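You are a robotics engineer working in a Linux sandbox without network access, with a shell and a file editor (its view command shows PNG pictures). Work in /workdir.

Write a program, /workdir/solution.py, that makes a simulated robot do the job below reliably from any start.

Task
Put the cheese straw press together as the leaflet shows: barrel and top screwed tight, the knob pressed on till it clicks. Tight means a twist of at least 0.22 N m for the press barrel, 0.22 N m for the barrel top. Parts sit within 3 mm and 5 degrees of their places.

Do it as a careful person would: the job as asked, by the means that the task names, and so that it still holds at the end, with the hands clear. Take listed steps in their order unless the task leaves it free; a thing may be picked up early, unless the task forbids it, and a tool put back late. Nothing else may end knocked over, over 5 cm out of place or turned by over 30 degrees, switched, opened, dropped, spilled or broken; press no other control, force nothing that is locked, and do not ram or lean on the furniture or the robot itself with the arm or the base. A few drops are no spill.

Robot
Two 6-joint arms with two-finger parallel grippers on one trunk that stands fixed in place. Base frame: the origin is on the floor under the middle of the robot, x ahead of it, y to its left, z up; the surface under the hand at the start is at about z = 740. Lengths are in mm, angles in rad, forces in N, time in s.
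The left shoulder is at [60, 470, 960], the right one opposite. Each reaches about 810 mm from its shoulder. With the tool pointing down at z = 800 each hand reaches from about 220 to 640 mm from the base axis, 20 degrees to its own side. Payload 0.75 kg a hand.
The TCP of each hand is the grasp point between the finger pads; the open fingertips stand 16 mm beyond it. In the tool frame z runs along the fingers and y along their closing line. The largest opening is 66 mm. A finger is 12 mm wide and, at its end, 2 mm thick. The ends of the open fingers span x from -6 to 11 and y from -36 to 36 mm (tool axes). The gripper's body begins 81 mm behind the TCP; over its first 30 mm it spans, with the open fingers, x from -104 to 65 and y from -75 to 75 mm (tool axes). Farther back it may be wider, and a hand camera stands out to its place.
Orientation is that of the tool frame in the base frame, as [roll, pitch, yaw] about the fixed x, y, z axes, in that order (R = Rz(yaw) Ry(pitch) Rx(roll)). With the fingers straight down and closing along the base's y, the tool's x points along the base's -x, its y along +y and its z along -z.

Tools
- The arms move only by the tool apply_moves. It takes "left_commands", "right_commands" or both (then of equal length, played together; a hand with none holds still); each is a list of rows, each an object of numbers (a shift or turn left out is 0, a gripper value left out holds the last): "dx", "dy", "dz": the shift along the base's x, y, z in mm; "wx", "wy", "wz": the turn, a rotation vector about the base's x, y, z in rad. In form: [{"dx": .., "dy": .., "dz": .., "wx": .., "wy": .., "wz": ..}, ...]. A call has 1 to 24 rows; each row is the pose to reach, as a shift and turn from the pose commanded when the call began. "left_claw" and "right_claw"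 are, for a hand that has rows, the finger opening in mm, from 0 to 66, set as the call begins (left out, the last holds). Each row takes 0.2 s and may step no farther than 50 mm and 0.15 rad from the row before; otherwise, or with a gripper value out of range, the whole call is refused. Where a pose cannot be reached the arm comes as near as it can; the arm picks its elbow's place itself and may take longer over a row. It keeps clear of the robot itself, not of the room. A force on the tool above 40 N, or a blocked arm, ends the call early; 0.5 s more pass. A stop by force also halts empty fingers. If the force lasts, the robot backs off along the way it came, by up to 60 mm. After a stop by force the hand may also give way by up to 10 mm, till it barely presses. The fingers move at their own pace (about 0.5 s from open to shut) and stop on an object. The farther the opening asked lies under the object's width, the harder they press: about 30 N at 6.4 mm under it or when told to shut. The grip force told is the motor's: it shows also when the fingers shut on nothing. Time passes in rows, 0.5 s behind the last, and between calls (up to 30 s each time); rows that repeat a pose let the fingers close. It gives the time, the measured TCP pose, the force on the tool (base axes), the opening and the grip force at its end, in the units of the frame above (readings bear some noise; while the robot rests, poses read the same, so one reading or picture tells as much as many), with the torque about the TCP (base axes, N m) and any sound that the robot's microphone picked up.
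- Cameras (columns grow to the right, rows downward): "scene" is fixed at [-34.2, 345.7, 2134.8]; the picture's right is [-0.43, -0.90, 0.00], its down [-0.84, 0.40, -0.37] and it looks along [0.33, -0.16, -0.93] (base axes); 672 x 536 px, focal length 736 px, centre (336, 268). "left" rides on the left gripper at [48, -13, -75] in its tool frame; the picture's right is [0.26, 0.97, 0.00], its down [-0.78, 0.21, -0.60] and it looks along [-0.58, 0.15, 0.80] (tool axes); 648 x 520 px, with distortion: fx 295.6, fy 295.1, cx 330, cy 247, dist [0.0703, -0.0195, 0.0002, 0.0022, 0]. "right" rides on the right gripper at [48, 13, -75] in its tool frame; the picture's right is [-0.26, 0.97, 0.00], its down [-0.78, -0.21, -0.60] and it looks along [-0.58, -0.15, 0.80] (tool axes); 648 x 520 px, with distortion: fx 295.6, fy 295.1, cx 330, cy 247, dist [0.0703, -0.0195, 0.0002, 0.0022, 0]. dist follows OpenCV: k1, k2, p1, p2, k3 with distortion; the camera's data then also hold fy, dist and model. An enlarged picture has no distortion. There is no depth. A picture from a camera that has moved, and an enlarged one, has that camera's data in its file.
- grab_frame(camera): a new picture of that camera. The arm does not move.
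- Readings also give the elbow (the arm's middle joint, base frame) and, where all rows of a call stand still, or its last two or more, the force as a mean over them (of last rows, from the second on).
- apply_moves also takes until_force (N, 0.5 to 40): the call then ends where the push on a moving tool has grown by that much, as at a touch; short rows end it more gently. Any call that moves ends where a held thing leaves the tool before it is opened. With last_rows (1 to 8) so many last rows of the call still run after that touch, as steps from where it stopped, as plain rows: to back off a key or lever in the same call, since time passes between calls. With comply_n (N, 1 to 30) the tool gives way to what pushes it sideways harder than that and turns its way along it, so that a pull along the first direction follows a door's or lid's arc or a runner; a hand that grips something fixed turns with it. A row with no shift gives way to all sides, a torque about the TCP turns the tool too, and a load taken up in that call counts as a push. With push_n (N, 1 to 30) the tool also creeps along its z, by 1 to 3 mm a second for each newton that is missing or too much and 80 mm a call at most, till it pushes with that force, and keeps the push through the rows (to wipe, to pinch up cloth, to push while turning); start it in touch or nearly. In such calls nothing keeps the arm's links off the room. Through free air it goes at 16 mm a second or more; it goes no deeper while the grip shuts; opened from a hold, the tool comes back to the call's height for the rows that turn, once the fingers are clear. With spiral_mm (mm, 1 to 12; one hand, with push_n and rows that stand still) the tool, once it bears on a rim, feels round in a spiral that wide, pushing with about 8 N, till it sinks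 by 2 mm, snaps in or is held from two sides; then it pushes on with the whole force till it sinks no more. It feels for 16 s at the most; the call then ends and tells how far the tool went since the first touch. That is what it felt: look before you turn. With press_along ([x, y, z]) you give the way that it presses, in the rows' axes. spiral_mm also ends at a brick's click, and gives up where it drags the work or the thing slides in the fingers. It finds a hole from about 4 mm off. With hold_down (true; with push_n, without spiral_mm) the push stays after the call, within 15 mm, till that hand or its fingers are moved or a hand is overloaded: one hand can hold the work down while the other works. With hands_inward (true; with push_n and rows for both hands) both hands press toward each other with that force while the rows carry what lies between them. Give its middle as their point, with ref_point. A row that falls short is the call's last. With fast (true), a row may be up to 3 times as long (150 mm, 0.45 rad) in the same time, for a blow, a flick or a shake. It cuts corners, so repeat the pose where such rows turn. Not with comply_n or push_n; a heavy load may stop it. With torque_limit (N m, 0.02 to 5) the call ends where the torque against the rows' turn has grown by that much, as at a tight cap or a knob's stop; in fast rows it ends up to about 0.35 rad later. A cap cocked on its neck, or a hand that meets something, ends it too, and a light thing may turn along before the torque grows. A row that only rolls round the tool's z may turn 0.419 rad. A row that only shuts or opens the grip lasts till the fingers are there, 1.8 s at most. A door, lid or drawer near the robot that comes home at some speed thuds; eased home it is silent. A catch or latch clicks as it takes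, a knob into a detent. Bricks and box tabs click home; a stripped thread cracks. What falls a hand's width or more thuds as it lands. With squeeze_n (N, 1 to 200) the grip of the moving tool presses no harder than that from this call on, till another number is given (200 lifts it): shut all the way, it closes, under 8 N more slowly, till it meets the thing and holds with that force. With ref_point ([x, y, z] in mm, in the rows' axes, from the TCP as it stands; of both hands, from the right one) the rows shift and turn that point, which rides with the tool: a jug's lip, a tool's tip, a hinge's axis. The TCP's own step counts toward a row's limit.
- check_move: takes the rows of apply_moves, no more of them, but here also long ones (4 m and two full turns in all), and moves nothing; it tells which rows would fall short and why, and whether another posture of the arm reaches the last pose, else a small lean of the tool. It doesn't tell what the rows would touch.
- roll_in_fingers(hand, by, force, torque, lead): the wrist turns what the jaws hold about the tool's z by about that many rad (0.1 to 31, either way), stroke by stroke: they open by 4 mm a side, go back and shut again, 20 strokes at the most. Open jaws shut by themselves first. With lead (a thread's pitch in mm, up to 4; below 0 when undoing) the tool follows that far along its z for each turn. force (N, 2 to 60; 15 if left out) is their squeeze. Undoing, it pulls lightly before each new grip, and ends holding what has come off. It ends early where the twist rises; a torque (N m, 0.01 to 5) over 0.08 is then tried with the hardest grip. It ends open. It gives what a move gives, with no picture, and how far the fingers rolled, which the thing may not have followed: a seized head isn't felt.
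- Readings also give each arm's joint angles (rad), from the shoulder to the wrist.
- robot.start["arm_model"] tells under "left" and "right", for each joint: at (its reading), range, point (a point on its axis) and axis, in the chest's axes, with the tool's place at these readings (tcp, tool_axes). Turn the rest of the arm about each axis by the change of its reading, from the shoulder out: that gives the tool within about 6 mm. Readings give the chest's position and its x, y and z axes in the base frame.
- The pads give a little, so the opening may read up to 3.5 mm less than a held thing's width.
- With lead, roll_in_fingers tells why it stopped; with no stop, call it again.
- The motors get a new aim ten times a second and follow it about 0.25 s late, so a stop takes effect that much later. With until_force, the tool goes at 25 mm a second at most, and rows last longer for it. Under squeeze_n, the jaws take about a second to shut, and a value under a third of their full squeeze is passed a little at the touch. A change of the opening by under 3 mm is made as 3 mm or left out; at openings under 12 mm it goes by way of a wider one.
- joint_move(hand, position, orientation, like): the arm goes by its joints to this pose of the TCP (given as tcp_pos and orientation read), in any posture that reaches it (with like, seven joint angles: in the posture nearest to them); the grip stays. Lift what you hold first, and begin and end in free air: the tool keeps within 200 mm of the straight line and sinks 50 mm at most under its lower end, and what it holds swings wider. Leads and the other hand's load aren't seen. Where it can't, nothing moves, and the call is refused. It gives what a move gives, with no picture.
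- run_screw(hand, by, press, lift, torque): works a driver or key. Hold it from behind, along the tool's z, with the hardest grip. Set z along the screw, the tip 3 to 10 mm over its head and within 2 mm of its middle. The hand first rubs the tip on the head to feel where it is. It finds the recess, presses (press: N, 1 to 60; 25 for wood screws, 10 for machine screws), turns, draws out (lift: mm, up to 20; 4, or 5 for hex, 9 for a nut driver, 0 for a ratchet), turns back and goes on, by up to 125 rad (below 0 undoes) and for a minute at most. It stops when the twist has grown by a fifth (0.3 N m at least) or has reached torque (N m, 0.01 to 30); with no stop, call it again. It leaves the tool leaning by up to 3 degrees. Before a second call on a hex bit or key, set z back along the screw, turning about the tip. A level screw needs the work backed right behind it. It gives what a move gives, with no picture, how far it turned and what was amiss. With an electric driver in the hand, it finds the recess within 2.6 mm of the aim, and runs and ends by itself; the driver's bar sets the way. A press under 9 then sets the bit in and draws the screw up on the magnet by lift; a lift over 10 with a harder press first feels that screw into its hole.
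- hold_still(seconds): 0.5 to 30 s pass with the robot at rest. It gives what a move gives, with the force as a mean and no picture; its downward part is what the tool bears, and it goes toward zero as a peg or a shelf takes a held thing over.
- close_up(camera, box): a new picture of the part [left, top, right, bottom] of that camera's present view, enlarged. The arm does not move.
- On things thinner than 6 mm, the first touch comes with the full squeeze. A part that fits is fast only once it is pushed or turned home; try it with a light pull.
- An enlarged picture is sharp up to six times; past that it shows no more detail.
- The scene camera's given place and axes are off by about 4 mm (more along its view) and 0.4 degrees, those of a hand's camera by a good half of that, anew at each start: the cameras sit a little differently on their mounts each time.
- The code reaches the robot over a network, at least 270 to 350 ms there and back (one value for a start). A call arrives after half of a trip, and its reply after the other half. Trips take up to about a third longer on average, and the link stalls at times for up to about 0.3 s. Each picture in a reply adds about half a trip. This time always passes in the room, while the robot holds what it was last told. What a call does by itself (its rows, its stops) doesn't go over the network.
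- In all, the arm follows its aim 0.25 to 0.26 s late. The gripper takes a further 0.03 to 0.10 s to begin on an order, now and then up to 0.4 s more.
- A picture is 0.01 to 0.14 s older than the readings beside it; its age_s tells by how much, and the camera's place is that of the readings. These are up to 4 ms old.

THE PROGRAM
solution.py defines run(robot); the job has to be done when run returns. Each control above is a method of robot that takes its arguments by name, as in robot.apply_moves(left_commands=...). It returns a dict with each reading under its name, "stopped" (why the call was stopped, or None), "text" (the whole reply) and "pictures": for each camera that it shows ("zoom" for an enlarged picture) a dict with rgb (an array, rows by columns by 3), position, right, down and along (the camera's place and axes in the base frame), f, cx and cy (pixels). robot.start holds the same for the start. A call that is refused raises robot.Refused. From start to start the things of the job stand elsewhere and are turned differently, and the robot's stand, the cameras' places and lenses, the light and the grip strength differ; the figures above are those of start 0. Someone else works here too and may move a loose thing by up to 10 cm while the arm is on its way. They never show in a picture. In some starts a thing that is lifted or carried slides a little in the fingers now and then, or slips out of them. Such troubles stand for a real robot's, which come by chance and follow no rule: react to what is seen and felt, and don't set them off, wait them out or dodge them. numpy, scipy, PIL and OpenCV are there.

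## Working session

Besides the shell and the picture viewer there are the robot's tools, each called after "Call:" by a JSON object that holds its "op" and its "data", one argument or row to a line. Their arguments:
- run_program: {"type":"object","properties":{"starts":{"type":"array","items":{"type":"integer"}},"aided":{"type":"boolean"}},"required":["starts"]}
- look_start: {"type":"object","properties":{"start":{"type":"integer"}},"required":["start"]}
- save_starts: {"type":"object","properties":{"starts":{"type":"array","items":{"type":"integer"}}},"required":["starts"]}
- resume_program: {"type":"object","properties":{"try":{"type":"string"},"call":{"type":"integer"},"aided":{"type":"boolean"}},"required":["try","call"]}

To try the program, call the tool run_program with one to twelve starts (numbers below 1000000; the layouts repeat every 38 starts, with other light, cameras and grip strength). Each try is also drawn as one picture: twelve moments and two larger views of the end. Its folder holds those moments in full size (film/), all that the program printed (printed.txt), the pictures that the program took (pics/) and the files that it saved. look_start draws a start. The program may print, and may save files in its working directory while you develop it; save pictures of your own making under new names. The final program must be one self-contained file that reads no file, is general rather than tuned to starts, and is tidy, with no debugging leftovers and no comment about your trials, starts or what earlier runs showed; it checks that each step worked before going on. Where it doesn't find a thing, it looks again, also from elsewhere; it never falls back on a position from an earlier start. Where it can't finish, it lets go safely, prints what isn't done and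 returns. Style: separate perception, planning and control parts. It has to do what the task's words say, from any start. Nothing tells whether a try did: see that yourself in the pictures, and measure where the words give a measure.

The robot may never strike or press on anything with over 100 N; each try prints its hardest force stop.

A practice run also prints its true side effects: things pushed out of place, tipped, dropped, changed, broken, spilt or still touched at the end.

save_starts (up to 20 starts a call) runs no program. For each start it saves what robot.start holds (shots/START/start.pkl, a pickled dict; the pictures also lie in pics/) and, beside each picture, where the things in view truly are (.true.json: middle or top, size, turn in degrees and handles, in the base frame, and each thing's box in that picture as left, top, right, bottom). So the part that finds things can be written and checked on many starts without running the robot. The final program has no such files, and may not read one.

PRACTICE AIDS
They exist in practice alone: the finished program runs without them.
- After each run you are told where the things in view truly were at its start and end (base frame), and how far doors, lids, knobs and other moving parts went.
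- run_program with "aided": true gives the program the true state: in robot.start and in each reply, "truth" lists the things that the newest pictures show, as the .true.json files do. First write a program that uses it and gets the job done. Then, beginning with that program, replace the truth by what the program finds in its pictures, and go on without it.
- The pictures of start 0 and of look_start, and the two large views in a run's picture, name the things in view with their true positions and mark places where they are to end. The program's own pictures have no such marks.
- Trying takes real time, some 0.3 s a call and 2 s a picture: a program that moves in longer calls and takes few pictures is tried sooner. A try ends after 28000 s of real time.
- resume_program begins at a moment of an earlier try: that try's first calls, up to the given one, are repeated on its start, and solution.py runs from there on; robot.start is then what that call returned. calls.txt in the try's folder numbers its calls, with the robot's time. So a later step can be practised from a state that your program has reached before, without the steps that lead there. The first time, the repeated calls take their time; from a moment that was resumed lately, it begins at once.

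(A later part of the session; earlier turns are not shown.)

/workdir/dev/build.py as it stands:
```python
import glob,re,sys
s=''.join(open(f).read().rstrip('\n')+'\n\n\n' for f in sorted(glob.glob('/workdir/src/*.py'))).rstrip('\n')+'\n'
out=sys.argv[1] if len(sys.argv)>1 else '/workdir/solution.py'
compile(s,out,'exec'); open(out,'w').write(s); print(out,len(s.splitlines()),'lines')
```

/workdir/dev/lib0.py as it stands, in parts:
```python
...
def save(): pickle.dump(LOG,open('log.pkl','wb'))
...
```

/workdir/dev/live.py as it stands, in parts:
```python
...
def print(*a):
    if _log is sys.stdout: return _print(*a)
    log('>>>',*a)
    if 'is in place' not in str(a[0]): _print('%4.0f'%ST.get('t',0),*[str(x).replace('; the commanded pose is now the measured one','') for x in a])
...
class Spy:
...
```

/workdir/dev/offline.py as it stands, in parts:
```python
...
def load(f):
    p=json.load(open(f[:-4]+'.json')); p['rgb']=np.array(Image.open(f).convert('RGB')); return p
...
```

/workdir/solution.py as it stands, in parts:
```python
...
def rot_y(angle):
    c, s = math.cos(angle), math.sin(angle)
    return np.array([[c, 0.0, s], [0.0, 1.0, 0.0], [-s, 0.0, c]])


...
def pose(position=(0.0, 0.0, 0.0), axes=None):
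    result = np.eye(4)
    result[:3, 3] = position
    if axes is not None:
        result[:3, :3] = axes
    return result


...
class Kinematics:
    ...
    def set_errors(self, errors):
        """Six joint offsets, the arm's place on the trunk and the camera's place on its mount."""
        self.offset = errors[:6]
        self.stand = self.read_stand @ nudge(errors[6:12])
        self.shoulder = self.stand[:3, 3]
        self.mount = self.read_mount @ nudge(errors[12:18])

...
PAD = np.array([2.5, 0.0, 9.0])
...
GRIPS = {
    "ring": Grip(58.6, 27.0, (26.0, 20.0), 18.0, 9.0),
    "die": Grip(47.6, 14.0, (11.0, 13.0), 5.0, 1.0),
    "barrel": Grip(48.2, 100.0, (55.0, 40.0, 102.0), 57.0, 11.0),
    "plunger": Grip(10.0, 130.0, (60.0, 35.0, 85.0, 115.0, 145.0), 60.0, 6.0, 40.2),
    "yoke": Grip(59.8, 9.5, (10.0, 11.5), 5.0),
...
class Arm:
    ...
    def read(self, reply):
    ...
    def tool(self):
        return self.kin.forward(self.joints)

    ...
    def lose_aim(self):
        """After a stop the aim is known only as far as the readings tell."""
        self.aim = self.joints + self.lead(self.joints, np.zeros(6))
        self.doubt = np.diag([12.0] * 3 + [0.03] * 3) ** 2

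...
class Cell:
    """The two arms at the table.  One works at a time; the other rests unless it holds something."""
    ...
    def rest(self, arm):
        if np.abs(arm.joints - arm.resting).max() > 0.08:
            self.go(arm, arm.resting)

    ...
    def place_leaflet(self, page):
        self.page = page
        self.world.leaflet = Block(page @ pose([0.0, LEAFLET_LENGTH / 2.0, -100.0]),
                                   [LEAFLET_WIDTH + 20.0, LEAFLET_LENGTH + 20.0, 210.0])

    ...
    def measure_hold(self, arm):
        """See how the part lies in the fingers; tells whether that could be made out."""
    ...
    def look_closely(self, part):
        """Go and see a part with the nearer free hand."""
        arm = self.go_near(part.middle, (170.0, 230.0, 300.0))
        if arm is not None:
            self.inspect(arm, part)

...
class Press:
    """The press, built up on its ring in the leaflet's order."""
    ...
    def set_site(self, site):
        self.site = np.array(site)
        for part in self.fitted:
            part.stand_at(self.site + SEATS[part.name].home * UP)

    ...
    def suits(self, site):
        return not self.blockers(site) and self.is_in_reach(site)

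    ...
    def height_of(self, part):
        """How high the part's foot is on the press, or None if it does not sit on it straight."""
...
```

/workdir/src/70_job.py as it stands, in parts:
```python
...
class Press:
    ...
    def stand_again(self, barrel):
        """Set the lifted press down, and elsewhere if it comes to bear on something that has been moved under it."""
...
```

```bash
cd /workdir && cat > dev/probe3.py <<'E'
import sys; sys.path.insert(0,'/workdir/dev')
import live
from live import *
def run(robot):
    spy=Spy(robot); spy.start=pickle.load(open('/workdir/shots/334/start.pkl','rb'))
    cell=Cell(spy); c=pickle.load(open('/workdir/dev/state334.pkl','rb'))
    for a in cell.arms: a.kin.set_errors(c[a.hand]); a.read(robot.start); a.lose_aim()
    cell.rig.scene_error=c['scene']; cell.world=c['world']; cell.place_leaflet(c['page']); cell.rig.wood=c['wood']
    press=Press(cell); P=press.parts; arm=cell.left; barrel=P['barrel']
    arm.held,arm.width=barrel,arm.opening
    arm.hold=pose([PAD[0],0,GRIPS['barrel'].fitting+PAD[2]],rot_y(math.pi)); barrel.frame=arm.tool@arm.hold
    cell.measure_hold(arm)
    press.fitted+= [P['ring'],P['die']]
    press.set_site(np.append(barrel.frame[:2,3],750.0)); live.print('site',press.site,'gap',press.gap(barrel))
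    _g=Press.gap
    def gap(s,p): r=_g(s,p); live.print('gap %.1f tilt %.1f'%(r,math.degrees(p.tilt)),arm.force); return r
    Press.gap=gap
    try:
        press.stand_again(barrel)
        live.print('site',press.site,'height',press.height_of(barrel),press.site)
        press.fitted.append(barrel); press.set_site(press.site)
        cell.look_closely(P['yoke']); live.print('yoke',P['yoke'].middle,'suits',press.suits(press.site))
    except Exception: live.print(traceback.format_exc())
    cell.rest(arm)
E
cp dev/probe3.py solution.py
```

```text
(no output)
```

Call:
{"op": "resume_program", "data": {
  "try": "063_start334",
  "call": 268,
  "aided": true
}}

```text
start 334: the program ran to its end; ended at 662 s after 27 calls; force stops 0; side effects: none; picture: runs/065_start334/film.png
truly, at the start (base frame, mm): press foot ring middle [409.0, 9.0, 758.0], turned -68.0 degrees; star die middle [548.0, 240.0, 756.0], turned 155.0 degrees; plunger middle [345.0, -79.0, 822.0], turned 153.0 degrees; finger yoke middle [322.0, 284.0, 755.0], turned -18.0 degrees; stop collar middle [389.0, -135.0, 749.0], turned 12.0 degrees; press barrel middle [455.0, 264.0, 805.0], turned -35.0 degrees; barrel top middle [567.0, -180.0, 748.0], turned -58.0 degrees; palm knob middle [254.0, -185.0, 765.0], turned -91.0 degrees; maple board middle [374.0, -308.0, 745.0], turned -97.0 degrees; maple board middle [405.0, 258.0, 745.0], turned -86.0 degrees
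truly, at the end (base frame, mm): press foot ring middle [376.0, 57.0, 758.0], turned -140.0 degrees; plunger middle [345.0, -79.0, 822.0], turned 153.0 degrees; finger yoke middle [372.0, 212.0, 755.0], turned -18.0 degrees; stop collar middle [389.0, -135.0, 749.0], turned 12.0 degrees; press barrel middle [376.0, 57.0, 820.0], turned -139.0 degrees; barrel top middle [567.0, -180.0, 748.0], turned -58.0 degrees; palm knob middle [254.0, -185.0, 765.0], turned -91.0 degrees; maple board middle [374.0, -308.0, 745.0], turned -97.0 degrees; maple board middle [404.0, 260.0, 745.0], turned -87.0 degrees
   0 site [327.1 179.1 750. ] gap 20.721598148052635
 616 gap 6.9 tilt 1.3 [-0.8 -2.4 16.9]
 616 gap 8.2 tilt 2.9 [-0.8 -2.4 16.9]
 630 The press did not get down to the table; standing it elsewhere.
 639 gap -0.6 tilt 0.1 [ 0.4 -0.3  5.2]
 639 gap -0.6 tilt 0.1 [ 0.4 -0.3  5.2]
 650 site [375.  54. 739.] height 23.208605279648168 [374.5  53.4 739. ]
 657 yoke [372.3 209.3 753.3] suits True
```

```bash
cd /workdir && cp dev/built_063.py solution.py; d=$(ls -d runs/064*); ls $d; cat $d/log.txt | cut -c1-200
```

```text
dev
pics
runs
shots
solution.py
src
start0ls: cannot access 'runs/064*': No such file or directory
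cat: /log.txt: No such file or directory
```

View /workdir/runs/065_start334/film.png

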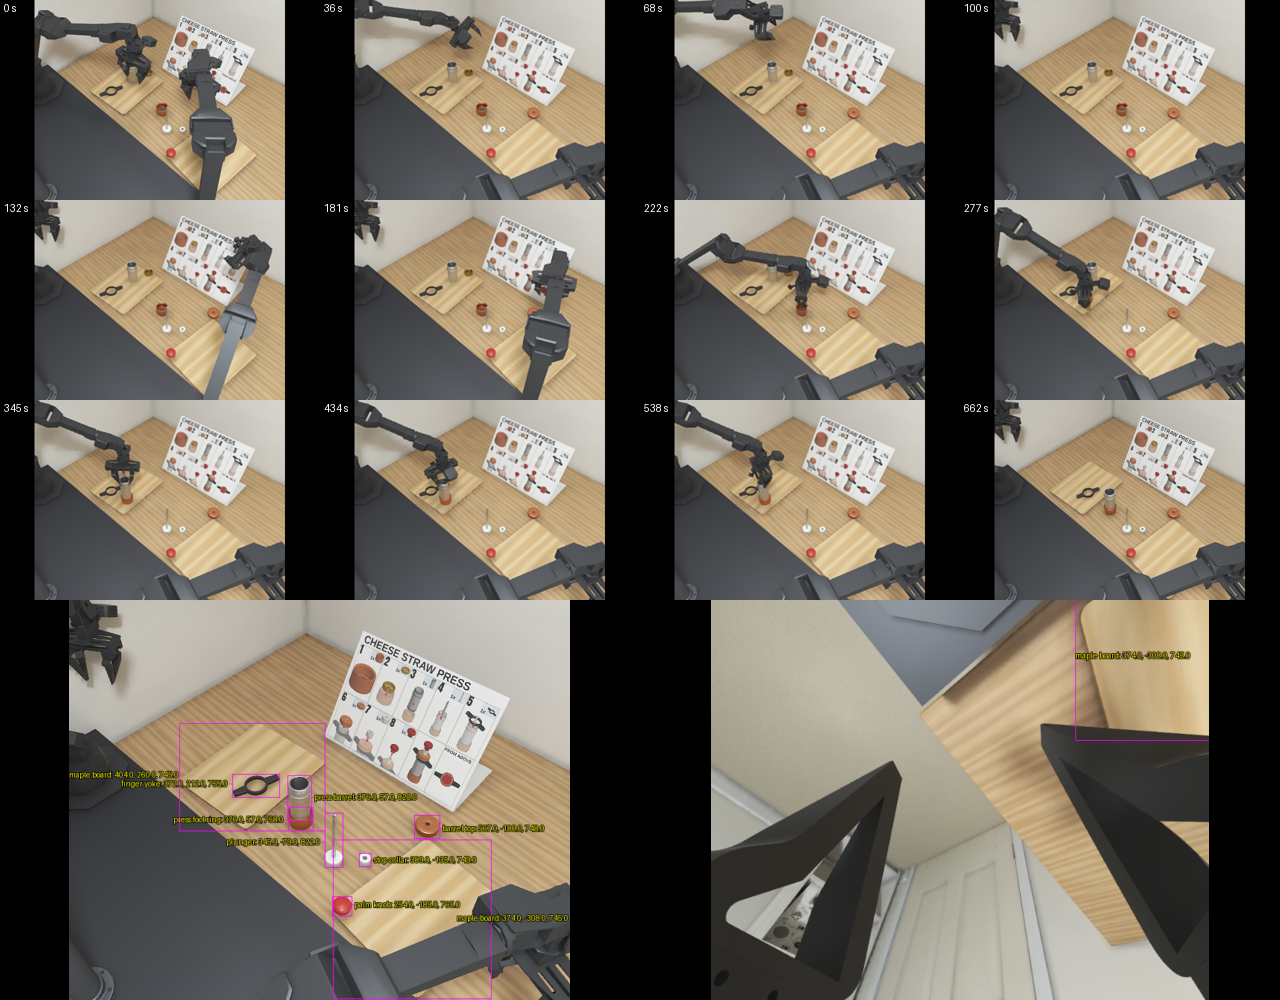

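```bash
cd /workdir && python dev/build.py && cp solution.py dev/built_066.py && python dev/unused.py solution.py; diff dev/built_063.py solution.py; awk 'length>130' solution.py | wc -l; grep -nE "open\(|pickle|truth|/workdir" solution.py
```

```text
/workdir/solution.py 3066 lines
long []
2444,2445c2444,2446
<     def set_down(self, arm, tool, above=32.0):
<         """Lower the held part till it bears on the table, which is sooner if it has slid in the fingers."""
---
>     @staticmethod
>     def lower(arm, tool, above):
>         """Lower the held part till it bears, which is sooner if it has slid in the fingers or meets something."""
2450a2452,2454
> 
>     def set_down(self, arm, tool):
>         self.lower(arm, tool, 32.0)
2915a2920,2943
>     def carry_off(self):
>         """Take the press, which hangs in the left hand, over another site; tells whether there is one."""
>         cell, arm, ring = self.cell, self.arm, self.parts["ring"]
>         hanging = (SEATS["barrel"].home + 15.0) * UP
>         spots = [(cost, spot + hanging) for cost, spot in self.sites(cell.neighbours(ring))]
>         plan = plan_standing(arm, arm.hold, spots, cell.space(arm, arm.wide, laden=False), cell.neighbours(ring))
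>         if plan is not None:
>             arm.glide(shifted(arm.tool, 50.0 * UP))
>             cell.travel(arm, plan.before)
>             self.set_site(plan.notes["place"] - hanging)
>         return plan is not None
> 
>     def stand_again(self, barrel):
>         """Set the lifted press down, and elsewhere if it comes to bear on something that has been moved under it."""
>         cell, arm = self.cell, self.arm
>         for tries_left in (2, 1, 0):
>             cell.measure_hold(arm)
>             cell.lower(arm, upright_tool(arm.tool, arm.hold, self.site + SEATS["barrel"].home * UP), 20.0)
>             if self.gap(barrel) > 2.0:
>                 cell.measure_hold(arm)
>             if self.gap(barrel) < 3.5 or not tries_left or not self.carry_off():
>                 return cell.release(arm)
>             print("The press did not get down to the table; standing it elsewhere.")
> 
2936,2937c2964
<                 cell.measure_hold(arm)
<                 cell.set_down(arm, upright_tool(arm.tool, arm.hold, spot + SEATS["barrel"].home * UP), 10.0)
---
>                 self.stand_again(barrel)
0
1506:def way_into_the_open(space, joints):
1524:    head, tail = way_into_the_open(space, begin), way_into_the_open(space, end)
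```

Call:
{"op": "run_program", "data": {
  "starts": [382,386,390,394,399,403,407,410,412,415],
  "aided": false
}}

```text
start 382: the program ran to its end; ended at 1285 s after 573 calls; force stops 0; side effects: none; picture: runs/066_start382/film.png
truly, at the start (base frame, mm): press foot ring middle [534.0, 207.0, 758.0], turned -104.0 degrees; star die middle [377.0, 172.0, 746.0], turned -8.0 degrees; plunger middle [541.0, -223.0, 832.0], turned -149.0 degrees; finger yoke middle [376.0, 312.0, 745.0], turned 147.0 degrees; stop collar middle [312.0, -107.0, 759.0], turned 122.0 degrees; press barrel middle [609.0, 396.0, 805.0], turned 44.0 degrees; barrel top middle [593.0, 94.0, 748.0], turned 70.0 degrees; palm knob middle [369.0, 18.0, 765.0], turned -80.0 degrees; maple board middle [458.0, -104.0, 745.0], turned -93.0 degrees
truly, at the end (base frame, mm): press foot ring middle [448.0, 170.0, 758.0], turned -172.0 degrees; star die middle [448.0, 170.0, 759.0], turned -91.0 degrees; plunger middle [448.0, 170.0, 837.0], turned -96.0 degrees; finger yoke middle [449.0, 170.0, 858.0], turned 138.0 degrees; stop collar middle [448.0, 170.0, 889.0], turned -90.0 degrees; press barrel middle [448.0, 170.0, 820.0], turned -52.0 degrees; barrel top middle [448.0, 170.0, 871.0], turned 105.0 degrees; palm knob middle [448.0, 170.0, 923.0], turned -61.0 degrees; maple board middle [509.0, 448.0, 745.0], turned -106.0 degrees
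The ring is in place.
The die is in place.
The barrel is tight at 0.44 N m.
The barrel is in place.
The plunger is in place.
The yoke is in place.
The top is tight at 0.34 N m.
The top is in place.
The collar is in place.
The knob is in place.
The press is put together.

start 386: the program ran to its end; ended at 1145 s after 508 calls; force stops 0; side effects: none; picture: runs/066_start386/film.png
truly, at the start (base frame, mm): press foot ring middle [496.0, 293.0, 758.0], turned -104.0 degrees; star die middle [440.0, 498.0, 756.0], turned 133.0 degrees; plunger middle [490.0, 191.0, 822.0], turned -107.0 degrees; finger yoke middle [321.0, 659.0, 755.0], turned 7.0 degrees; stop collar middle [534.0, 86.0, 759.0], turned 91.0 degrees; press barrel middle [328.0, 396.0, 795.0], turned -73.0 degrees; barrel top middle [532.0, -36.0, 758.0], turned 45.0 degrees; palm knob middle [385.0, 224.0, 755.0], turned -39.0 degrees; maple board middle [437.0, -9.0, 745.0], turned -90.0 degrees; maple board middle [410.0, 591.0, 745.0], turned -92.0 degrees; leaflet middle [745.0, 255.0, 873.0], turned -96.0 degrees
truly, at the end (base frame, mm): press foot ring middle [376.0, 83.0, 768.0], turned 164.0 degrees; star die middle [376.0, 83.0, 769.0], turned 14.0 degrees; plunger middle [376.0, 83.0, 847.0], turned -124.0 degrees; finger yoke middle [376.0, 83.0, 868.0], turned -26.0 degrees; stop collar middle [376.0, 83.0, 899.0], turned 21.0 degrees; press barrel middle [376.0, 83.0, 830.0], turned -178.0 degrees; barrel top middle [376.0, 83.0, 881.0], turned -67.0 degrees; palm knob middle [376.0, 83.0, 933.0], turned -53.0 degrees; maple board middle [410.0, 591.0, 745.0], turned -92.0 degrees
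The ring is in place.
The die is in place.
The barrel is tight at 0.39 N m.
The barrel is in place.
The plunger is in place.
The yoke is in place.
The top is tight at 0.36 N m.
The top is in place.
The collar is in place.
The knob is in place.
The press is put together.

start 390: the program ran to its end; ended at 1268 s after 575 calls; force stops 0; side effects: none; picture: runs/066_start390/film.png
truly, at the start (base frame, mm): press foot ring middle [475.0, 160.0, 758.0], turned -104.0 degrees; star die middle [604.0, 199.0, 746.0], turned -48.0 degrees; plunger middle [701.0, -83.0, 753.0], turned -110.0 degrees; finger yoke middle [471.0, 621.0, 754.0], turned -76.0 degrees; stop collar middle [327.0, 121.0, 749.0], turned 138.0 degrees; press barrel middle [597.0, 564.0, 805.0], turned -107.0 degrees; barrel top middle [485.0, -208.0, 758.0], turned -151.0 degrees; palm knob middle [530.0, -124.0, 765.0], turned -123.0 degrees; maple board middle [431.0, -87.0, 745.0], turned -97.0 degrees; maple board middle [451.0, 492.0, 745.0], turned -91.0 degrees
truly, at the end (base frame, mm): press foot ring middle [453.0, 151.0, 758.0], turned -162.0 degrees; star die middle [453.0, 151.0, 759.0], turned -117.0 degrees; plunger middle [454.0, 151.0, 837.0], turned -49.0 degrees; finger yoke middle [453.0, 151.0, 858.0], turned 141.0 degrees; stop collar middle [453.0, 151.0, 889.0], turned -147.0 degrees; press barrel middle [453.0, 151.0, 820.0], turned 135.0 degrees; barrel top middle [453.0, 151.0, 871.0], turned 175.0 degrees; palm knob middle [454.0, 151.0, 923.0], turned -75.0 degrees; maple board middle [451.0, 492.0, 745.0], turned -91.0 degrees
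The ring is in place.
The die is in place.
The barrel is tight at 0.37 N m.
The barrel is in place.
The plunger is in place.
The yoke is in place.
The top is tight at 0.36 N m.
The top is in place.
The collar is in place.
The knob is in place.
The press is put together.

start 394: the program ran to its end; ended at 1159 s after 542 calls; force stops 0; side effects: none; picture: runs/066_start394/film.png
truly, at the start (base frame, mm): press foot ring middle [465.0, 195.0, 758.0], turned -73.0 degrees; star die middle [504.0, 331.0, 746.0], turned -141.0 degrees; plunger middle [421.0, 95.0, 822.0], turned -170.0 degrees; finger yoke middle [560.0, 469.0, 755.0], turned -156.0 degrees; stop collar middle [559.0, -91.0, 759.0], turned 129.0 degrees; press barrel middle [359.0, 317.0, 795.0], turned 47.0 degrees; barrel top middle [354.0, -108.0, 758.0], turned -45.0 degrees; palm knob middle [525.0, 60.0, 755.0], turned 134.0 degrees; maple board middle [430.0, -110.0, 745.0], turned -89.0 degrees
truly, at the end (base frame, mm): press foot ring middle [295.0, 175.0, 758.0], turned -150.0 degrees; star die middle [294.0, 175.0, 759.0], turned 124.0 degrees; plunger middle [295.0, 175.0, 837.0], turned -178.0 degrees; finger yoke middle [295.0, 175.0, 858.0], turned 149.0 degrees; stop collar middle [295.0, 175.0, 889.0], turned 136.0 degrees; press barrel middle [295.0, 175.0, 820.0], turned -43.0 degrees; barrel top middle [295.0, 175.0, 871.0], turned -114.0 degrees; palm knob middle [295.0, 175.0, 923.0], turned 124.0 degrees; maple board middle [458.0, 525.0, 745.0], turned -87.0 degrees
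The ring is in place.
The die is in place.
The barrel is tight at 0.36 N m.
The barrel is in place.
The plunger is in place.
The yoke is in place.
The top is tight at 0.34 N m.
The top is in place.
The collar is in place.
The knob is in place.
The press is put together.

start 399: the program ran to its end; ended at 1285 s after 573 calls; force stops 0; side effects: none; picture: runs/066_start399/film.png
truly, at the start (base frame, mm): press foot ring middle [416.0, 160.0, 758.0], turned -77.0 degrees; star die middle [354.0, 323.0, 746.0], turned 108.0 degrees; plunger middle [550.0, -108.0, 832.0], turned 76.0 degrees; finger yoke middle [478.0, 412.0, 755.0], turned -49.0 degrees; stop collar middle [404.0, -216.0, 759.0], turned 21.0 degrees; press barrel middle [575.0, 267.0, 795.0], turned 109.0 degrees; barrel top middle [307.0, 117.0, 748.0], turned -118.0 degrees; palm knob middle [341.0, -153.0, 765.0], turned -18.0 degrees; maple board middle [439.0, -99.0, 745.0], turned -92.0 degrees
truly, at the end (base frame, mm): press foot ring middle [398.0, 158.0, 758.0], turned -152.0 degrees; star die middle [397.0, 158.0, 759.0], turned 4.0 degrees; plunger middle [398.0, 158.0, 837.0], turned 84.0 degrees; finger yoke middle [398.0, 159.0, 858.0], turned -23.0 degrees; stop collar middle [398.0, 158.0, 889.0], turned -8.0 degrees; press barrel middle [398.0, 158.0, 820.0], turned 8.0 degrees; barrel top middle [398.0, 158.0, 871.0], turned -65.0 degrees; palm knob middle [398.0, 158.0, 923.0], turned 53.0 degrees; maple board middle [357.0, 499.0, 745.0], turned -92.0 degrees
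The ring is in place.
The die is in place.
The barrel is tight at 0.37 N m.
The barrel is in place.
The plunger is in place.
The yoke does not go in; trying again.
The yoke is in place.
The top is tight at 0.34 N m.
The top is in place.
The collar is in place.
The knob is in place.
The press is put together.

start 403: the program ran to its end; ended at 1222 s after 558 calls; force stops 0; side effects: none; picture: runs/066_start403/film.png
truly, at the start (base frame, mm): press foot ring middle [484.0, 196.0, 758.0], turned -65.0 degrees; star die middle [413.0, 106.0, 746.0], turned 118.0 degrees; plunger middle [517.0, 106.0, 822.0], turned 125.0 degrees; finger yoke middle [575.0, 350.0, 751.0], turned 148.0 degrees; stop collar middle [275.0, -127.0, 759.0], turned 53.0 degrees; press barrel middle [561.0, 567.0, 805.0], turned -64.0 degrees; barrel top middle [301.0, 12.0, 758.0], turned -165.0 degrees; palm knob middle [550.0, -104.0, 765.0], turned -104.0 degrees; maple board middle [419.0, -88.0, 745.0], turned -85.0 degrees; maple board middle [457.0, 517.0, 745.0], turned -98.0 degrees
truly, at the end (base frame, mm): press foot ring middle [349.0, 210.0, 758.0], turned -163.0 degrees; star die middle [349.0, 210.0, 759.0], turned 33.0 degrees; plunger middle [349.0, 210.0, 837.0], turned 121.0 degrees; finger yoke middle [349.0, 210.0, 858.0], turned 153.0 degrees; stop collar middle [349.0, 210.0, 889.0], turned 21.0 degrees; press barrel middle [349.0, 210.0, 820.0], turned 148.0 degrees; barrel top middle [349.0, 210.0, 871.0], turned 168.0 degrees; palm knob middle [349.0, 210.0, 923.0], turned -72.0 degrees; maple board middle [457.0, 517.0, 745.0], turned -98.0 degrees
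The ring is in place.
The die is in place.
The barrel is tight at 0.38 N m.
The barrel is in place.
The plunger is in place.
The yoke is in place.
The top is tight at 0.37 N m.
The top is in place.
The collar is in place.
The knob is in place.
The press is put together.

start 407: the program ran to its end; ended at 1279 s after 594 calls; force stops 0; side effects: none; picture: runs/066_start407/film.png
truly, at the start (base frame, mm): press foot ring middle [476.0, 117.0, 758.0], turned -83.0 degrees; star die middle [489.0, 502.0, 756.0], turned -90.0 degrees; plunger middle [381.0, 40.0, 822.0], turned 44.0 degrees; finger yoke middle [357.0, 484.0, 755.0], turned -81.0 degrees; stop collar middle [417.0, -283.0, 759.0], turned -139.0 degrees; press barrel middle [439.0, 214.0, 795.0], turned 176.0 degrees; barrel top middle [568.0, -174.0, 758.0], turned -42.0 degrees; palm knob middle [312.0, 137.0, 755.0], turned -167.0 degrees; maple board middle [473.0, -157.0, 745.0], turned -85.0 degrees
truly, at the end (base frame, mm): press foot ring middle [298.0, 232.0, 758.0], turned -141.0 degrees; star die middle [298.0, 232.0, 759.0], turned 163.0 degrees; plunger middle [298.0, 232.0, 837.0], turned 52.0 degrees; finger yoke middle [298.0, 232.0, 858.0], turned -23.0 degrees; stop collar middle [298.0, 232.0, 889.0], turned -92.0 degrees; press barrel middle [298.0, 232.0, 820.0], turned 105.0 degrees; barrel top middle [298.0, 232.0, 871.0], turned -27.0 degrees; palm knob middle [298.0, 232.0, 923.0], turned -144.0 degrees; maple board middle [480.0, 427.0, 745.0], turned -80.0 degrees
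The ring is in place.
The die is in place.
Trouble with the barrel: the left hand was stopped: stopped in row 6 (left hand): the held thing left the tool; the commanded pose is now the measured one.
The barrel is tight at 0.43 N m.
The barrel is in place.
The plunger is in place.
The yoke is in place.
Trouble with the top: the right hand was stopped: stopped in row 6 (right hand): the held thing left the tool; the commanded pose is now the measured one.
Trouble with the top: the left hand was stopped: stopped in row 6 (left hand): the held thing left the tool; the commanded pose is now the measured one.
The top is tight at 0.34 N m.
The top is in place.
The collar is in place.
The knob is in place.
The press is put together.

start 410: the program ran to its end; ended at 1243 s after 580 calls; force stops 0; side effects: none; picture: runs/066_start410/film.png
truly, at the start (base frame, mm): press foot ring middle [409.0, 10.0, 758.0], turned -68.0 degrees; star die middle [548.0, 240.0, 756.0], turned 155.0 degrees; plunger middle [345.0, -79.0, 822.0], turned 153.0 degrees; finger yoke middle [322.0, 284.0, 755.0], turned -18.0 degrees; stop collar middle [389.0, -135.0, 749.0], turned 12.0 degrees; press barrel middle [455.0, 264.0, 805.0], turned -35.0 degrees; barrel top middle [567.0, -180.0, 748.0], turned -58.0 degrees; palm knob middle [255.0, -185.0, 765.0], turned -90.0 degrees; maple board middle [374.0, -307.0, 745.0], turned -97.0 degrees; maple board middle [405.0, 258.0, 745.0], turned -86.0 degrees; leaflet middle [739.0, 14.0, 873.0], turned -88.0 degrees
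truly, at the end (base frame, mm): press foot ring middle [318.0, 191.0, 768.0], turned -145.0 degrees; finger yoke middle [319.0, 191.0, 868.0], turned -31.0 degrees; stop collar middle [319.0, 191.0, 899.0], turned 38.0 degrees; press barrel middle [318.0, 191.0, 830.0], turned -146.0 degrees; barrel top middle [318.0, 191.0, 881.0], turned -18.0 degrees; palm knob middle [319.0, 191.0, 933.0], turned -70.0 degrees; maple board middle [404.0, 259.0, 745.0], turned -87.0 degrees
The ring is in place.
The die is in place.
The barrel is tight at 0.38 N m.
The barrel is in place.
The plunger is in place.
The yoke is in place.
The top is tight at 0.43 N m.
The top is in place.
The collar is in place.
The knob is in place.
The press is put together.

start 412: the program ran to its end; ended at 1181 s after 555 calls; force stops 0; side effects: none; picture: runs/066_start412/film.png
truly, at the start (base frame, mm): press foot ring middle [480.0, 257.0, 758.0], turned -72.0 degrees; star die middle [337.0, 395.0, 746.0], turned 149.0 degrees; plunger middle [337.0, 180.0, 822.0], turned -174.0 degrees; finger yoke middle [456.0, 457.0, 751.0], turned 15.0 degrees; stop collar middle [545.0, -68.0, 759.0], turned -121.0 degrees; press barrel middle [568.0, 633.0, 805.0], turned -4.0 degrees; barrel top middle [344.0, 64.0, 758.0], turned 119.0 degrees; palm knob middle [351.0, 290.0, 755.0], turned 61.0 degrees; maple board middle [444.0, -14.0, 745.0], turned -97.0 degrees; maple board middle [422.0, 602.0, 745.0], turned -95.0 degrees; leaflet middle [820.0, 278.0, 873.0], turned -74.0 degrees
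truly, at the end (base frame, mm): press foot ring middle [433.0, 173.0, 758.0], turned -158.0 degrees; plunger middle [433.0, 174.0, 837.0], turned -163.0 degrees; finger yoke middle [434.0, 173.0, 858.0], turned -39.0 degrees; stop collar middle [433.0, 174.0, 889.0], turned -84.0 degrees; press barrel middle [433.0, 173.0, 820.0], turned -141.0 degrees; barrel top middle [433.0, 173.0, 871.0], turned 120.0 degrees; palm knob middle [433.0, 174.0, 923.0], turned -136.0 degrees; maple board middle [422.0, 602.0, 745.0], turned -95.0 degrees
Trouble with the ring: the left hand was stopped: stopped in row 4 (left hand): the held thing left the tool; the commanded pose is now the measured one.
The ring is in place.
The die is in place.
The barrel is tight at 0.37 N m.
The barrel is in place.
The plunger is in place.
The yoke is in place.
Trouble with the top: the left hand was stopped: stopped in row 5 (left hand): the held thing left the tool; the commanded pose is now the measured one.
The top is tight at 0.36 N m.
The top is in place.
The collar is in place.
The knob is in place.
The press is put together.

start 415: the program ran to its end; ended at 1326 s after 604 calls; force stops 0; side effects: none; picture: runs/066_start415/film.png
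truly, at the start (base frame, mm): press foot ring middle [458.0, 78.0, 758.0], turned -78.0 degrees; star die middle [308.0, 127.0, 746.0], turned -59.0 degrees; plunger middle [413.0, -46.0, 822.0], turned -53.0 degrees; finger yoke middle [535.0, 328.0, 755.0], turned -176.0 degrees; stop collar middle [343.0, -91.0, 749.0], turned -179.0 degrees; press barrel middle [622.0, 168.0, 795.0], turned -167.0 degrees; barrel top middle [595.0, -144.0, 758.0], turned 170.0 degrees; palm knob middle [533.0, -317.0, 765.0], turned -16.0 degrees; maple board middle [422.0, 361.0, 745.0], turned -97.0 degrees; maple board middle [485.0, -254.0, 745.0], turned -92.0 degrees; leaflet middle [800.0, 7.0, 873.0], turned -96.0 degrees
truly, at the end (base frame, mm): press foot ring middle [396.0, 181.0, 758.0], turned -151.0 degrees; star die middle [396.0, 181.0, 759.0], turned -123.0 degrees; plunger middle [396.0, 181.0, 837.0], turned -40.0 degrees; finger yoke middle [396.0, 181.0, 858.0], turned 162.0 degrees; stop collar middle [396.0, 181.0, 889.0], turned -151.0 degrees; press barrel middle [396.0, 181.0, 820.0], turned 97.0 degrees; barrel top middle [396.0, 181.0, 871.0], turned -135.0 degrees; palm knob middle [396.0, 181.0, 923.0], turned 46.0 degrees; maple board middle [422.0, 361.0, 745.0], turned -97.0 degrees
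The ring is in place.
The die is in place.
The barrel is tight at 0.37 N m.
The barrel is in place.
The plunger is in place.
The yoke is in place.
The top is tight at 0.34 N m.
The top is in place.
The collar is in place.
The knob is in place.
The press is put together.
```

```bash
cd /workdir && cmp solution.py dev/built_066.py && cmp solution.py runs/066_start410/solution.py && python - <<'E'
from PIL import Image, ImageDraw
ss=[382,386,390,394,399,403,407,410,412,415]
im=Image.new('RGB',(4*500,3*400))
for i,s in enumerate(ss):
    a=Image.open('runs/066_start%d/film.png'%s).convert('RGB').crop((70,600,570,1000))
    ImageDraw.Draw(a).text((4,4),str(s),fill=(255,0,0)); im.paste(a,((i%4)*500,(i//4)*400))
im.save('/tmp/ends.png')
import glob
for s in (410,412):
    fs=[f for f in sorted(glob.glob('runs/066_start%d/pics/*_zoom.png'%s)) if int(f.split('/')[-1][:3])>100]
    W=250; im=Image.new('RGB',(W*8,200*((len(fs)+7)//8)))
    for i,f in enumerate(fs):
        a=Image.open(f).convert('RGB'); a.thumbnail((W,200)); ImageDraw.Draw(a).text((4,4),f.split('/')[-1][:3],fill=(255,255,0)); im.paste(a,((i%8)*W,(i//8)*200))
    im.save('/tmp/z%d.png'%s)
E
```

```text
(no output)
```

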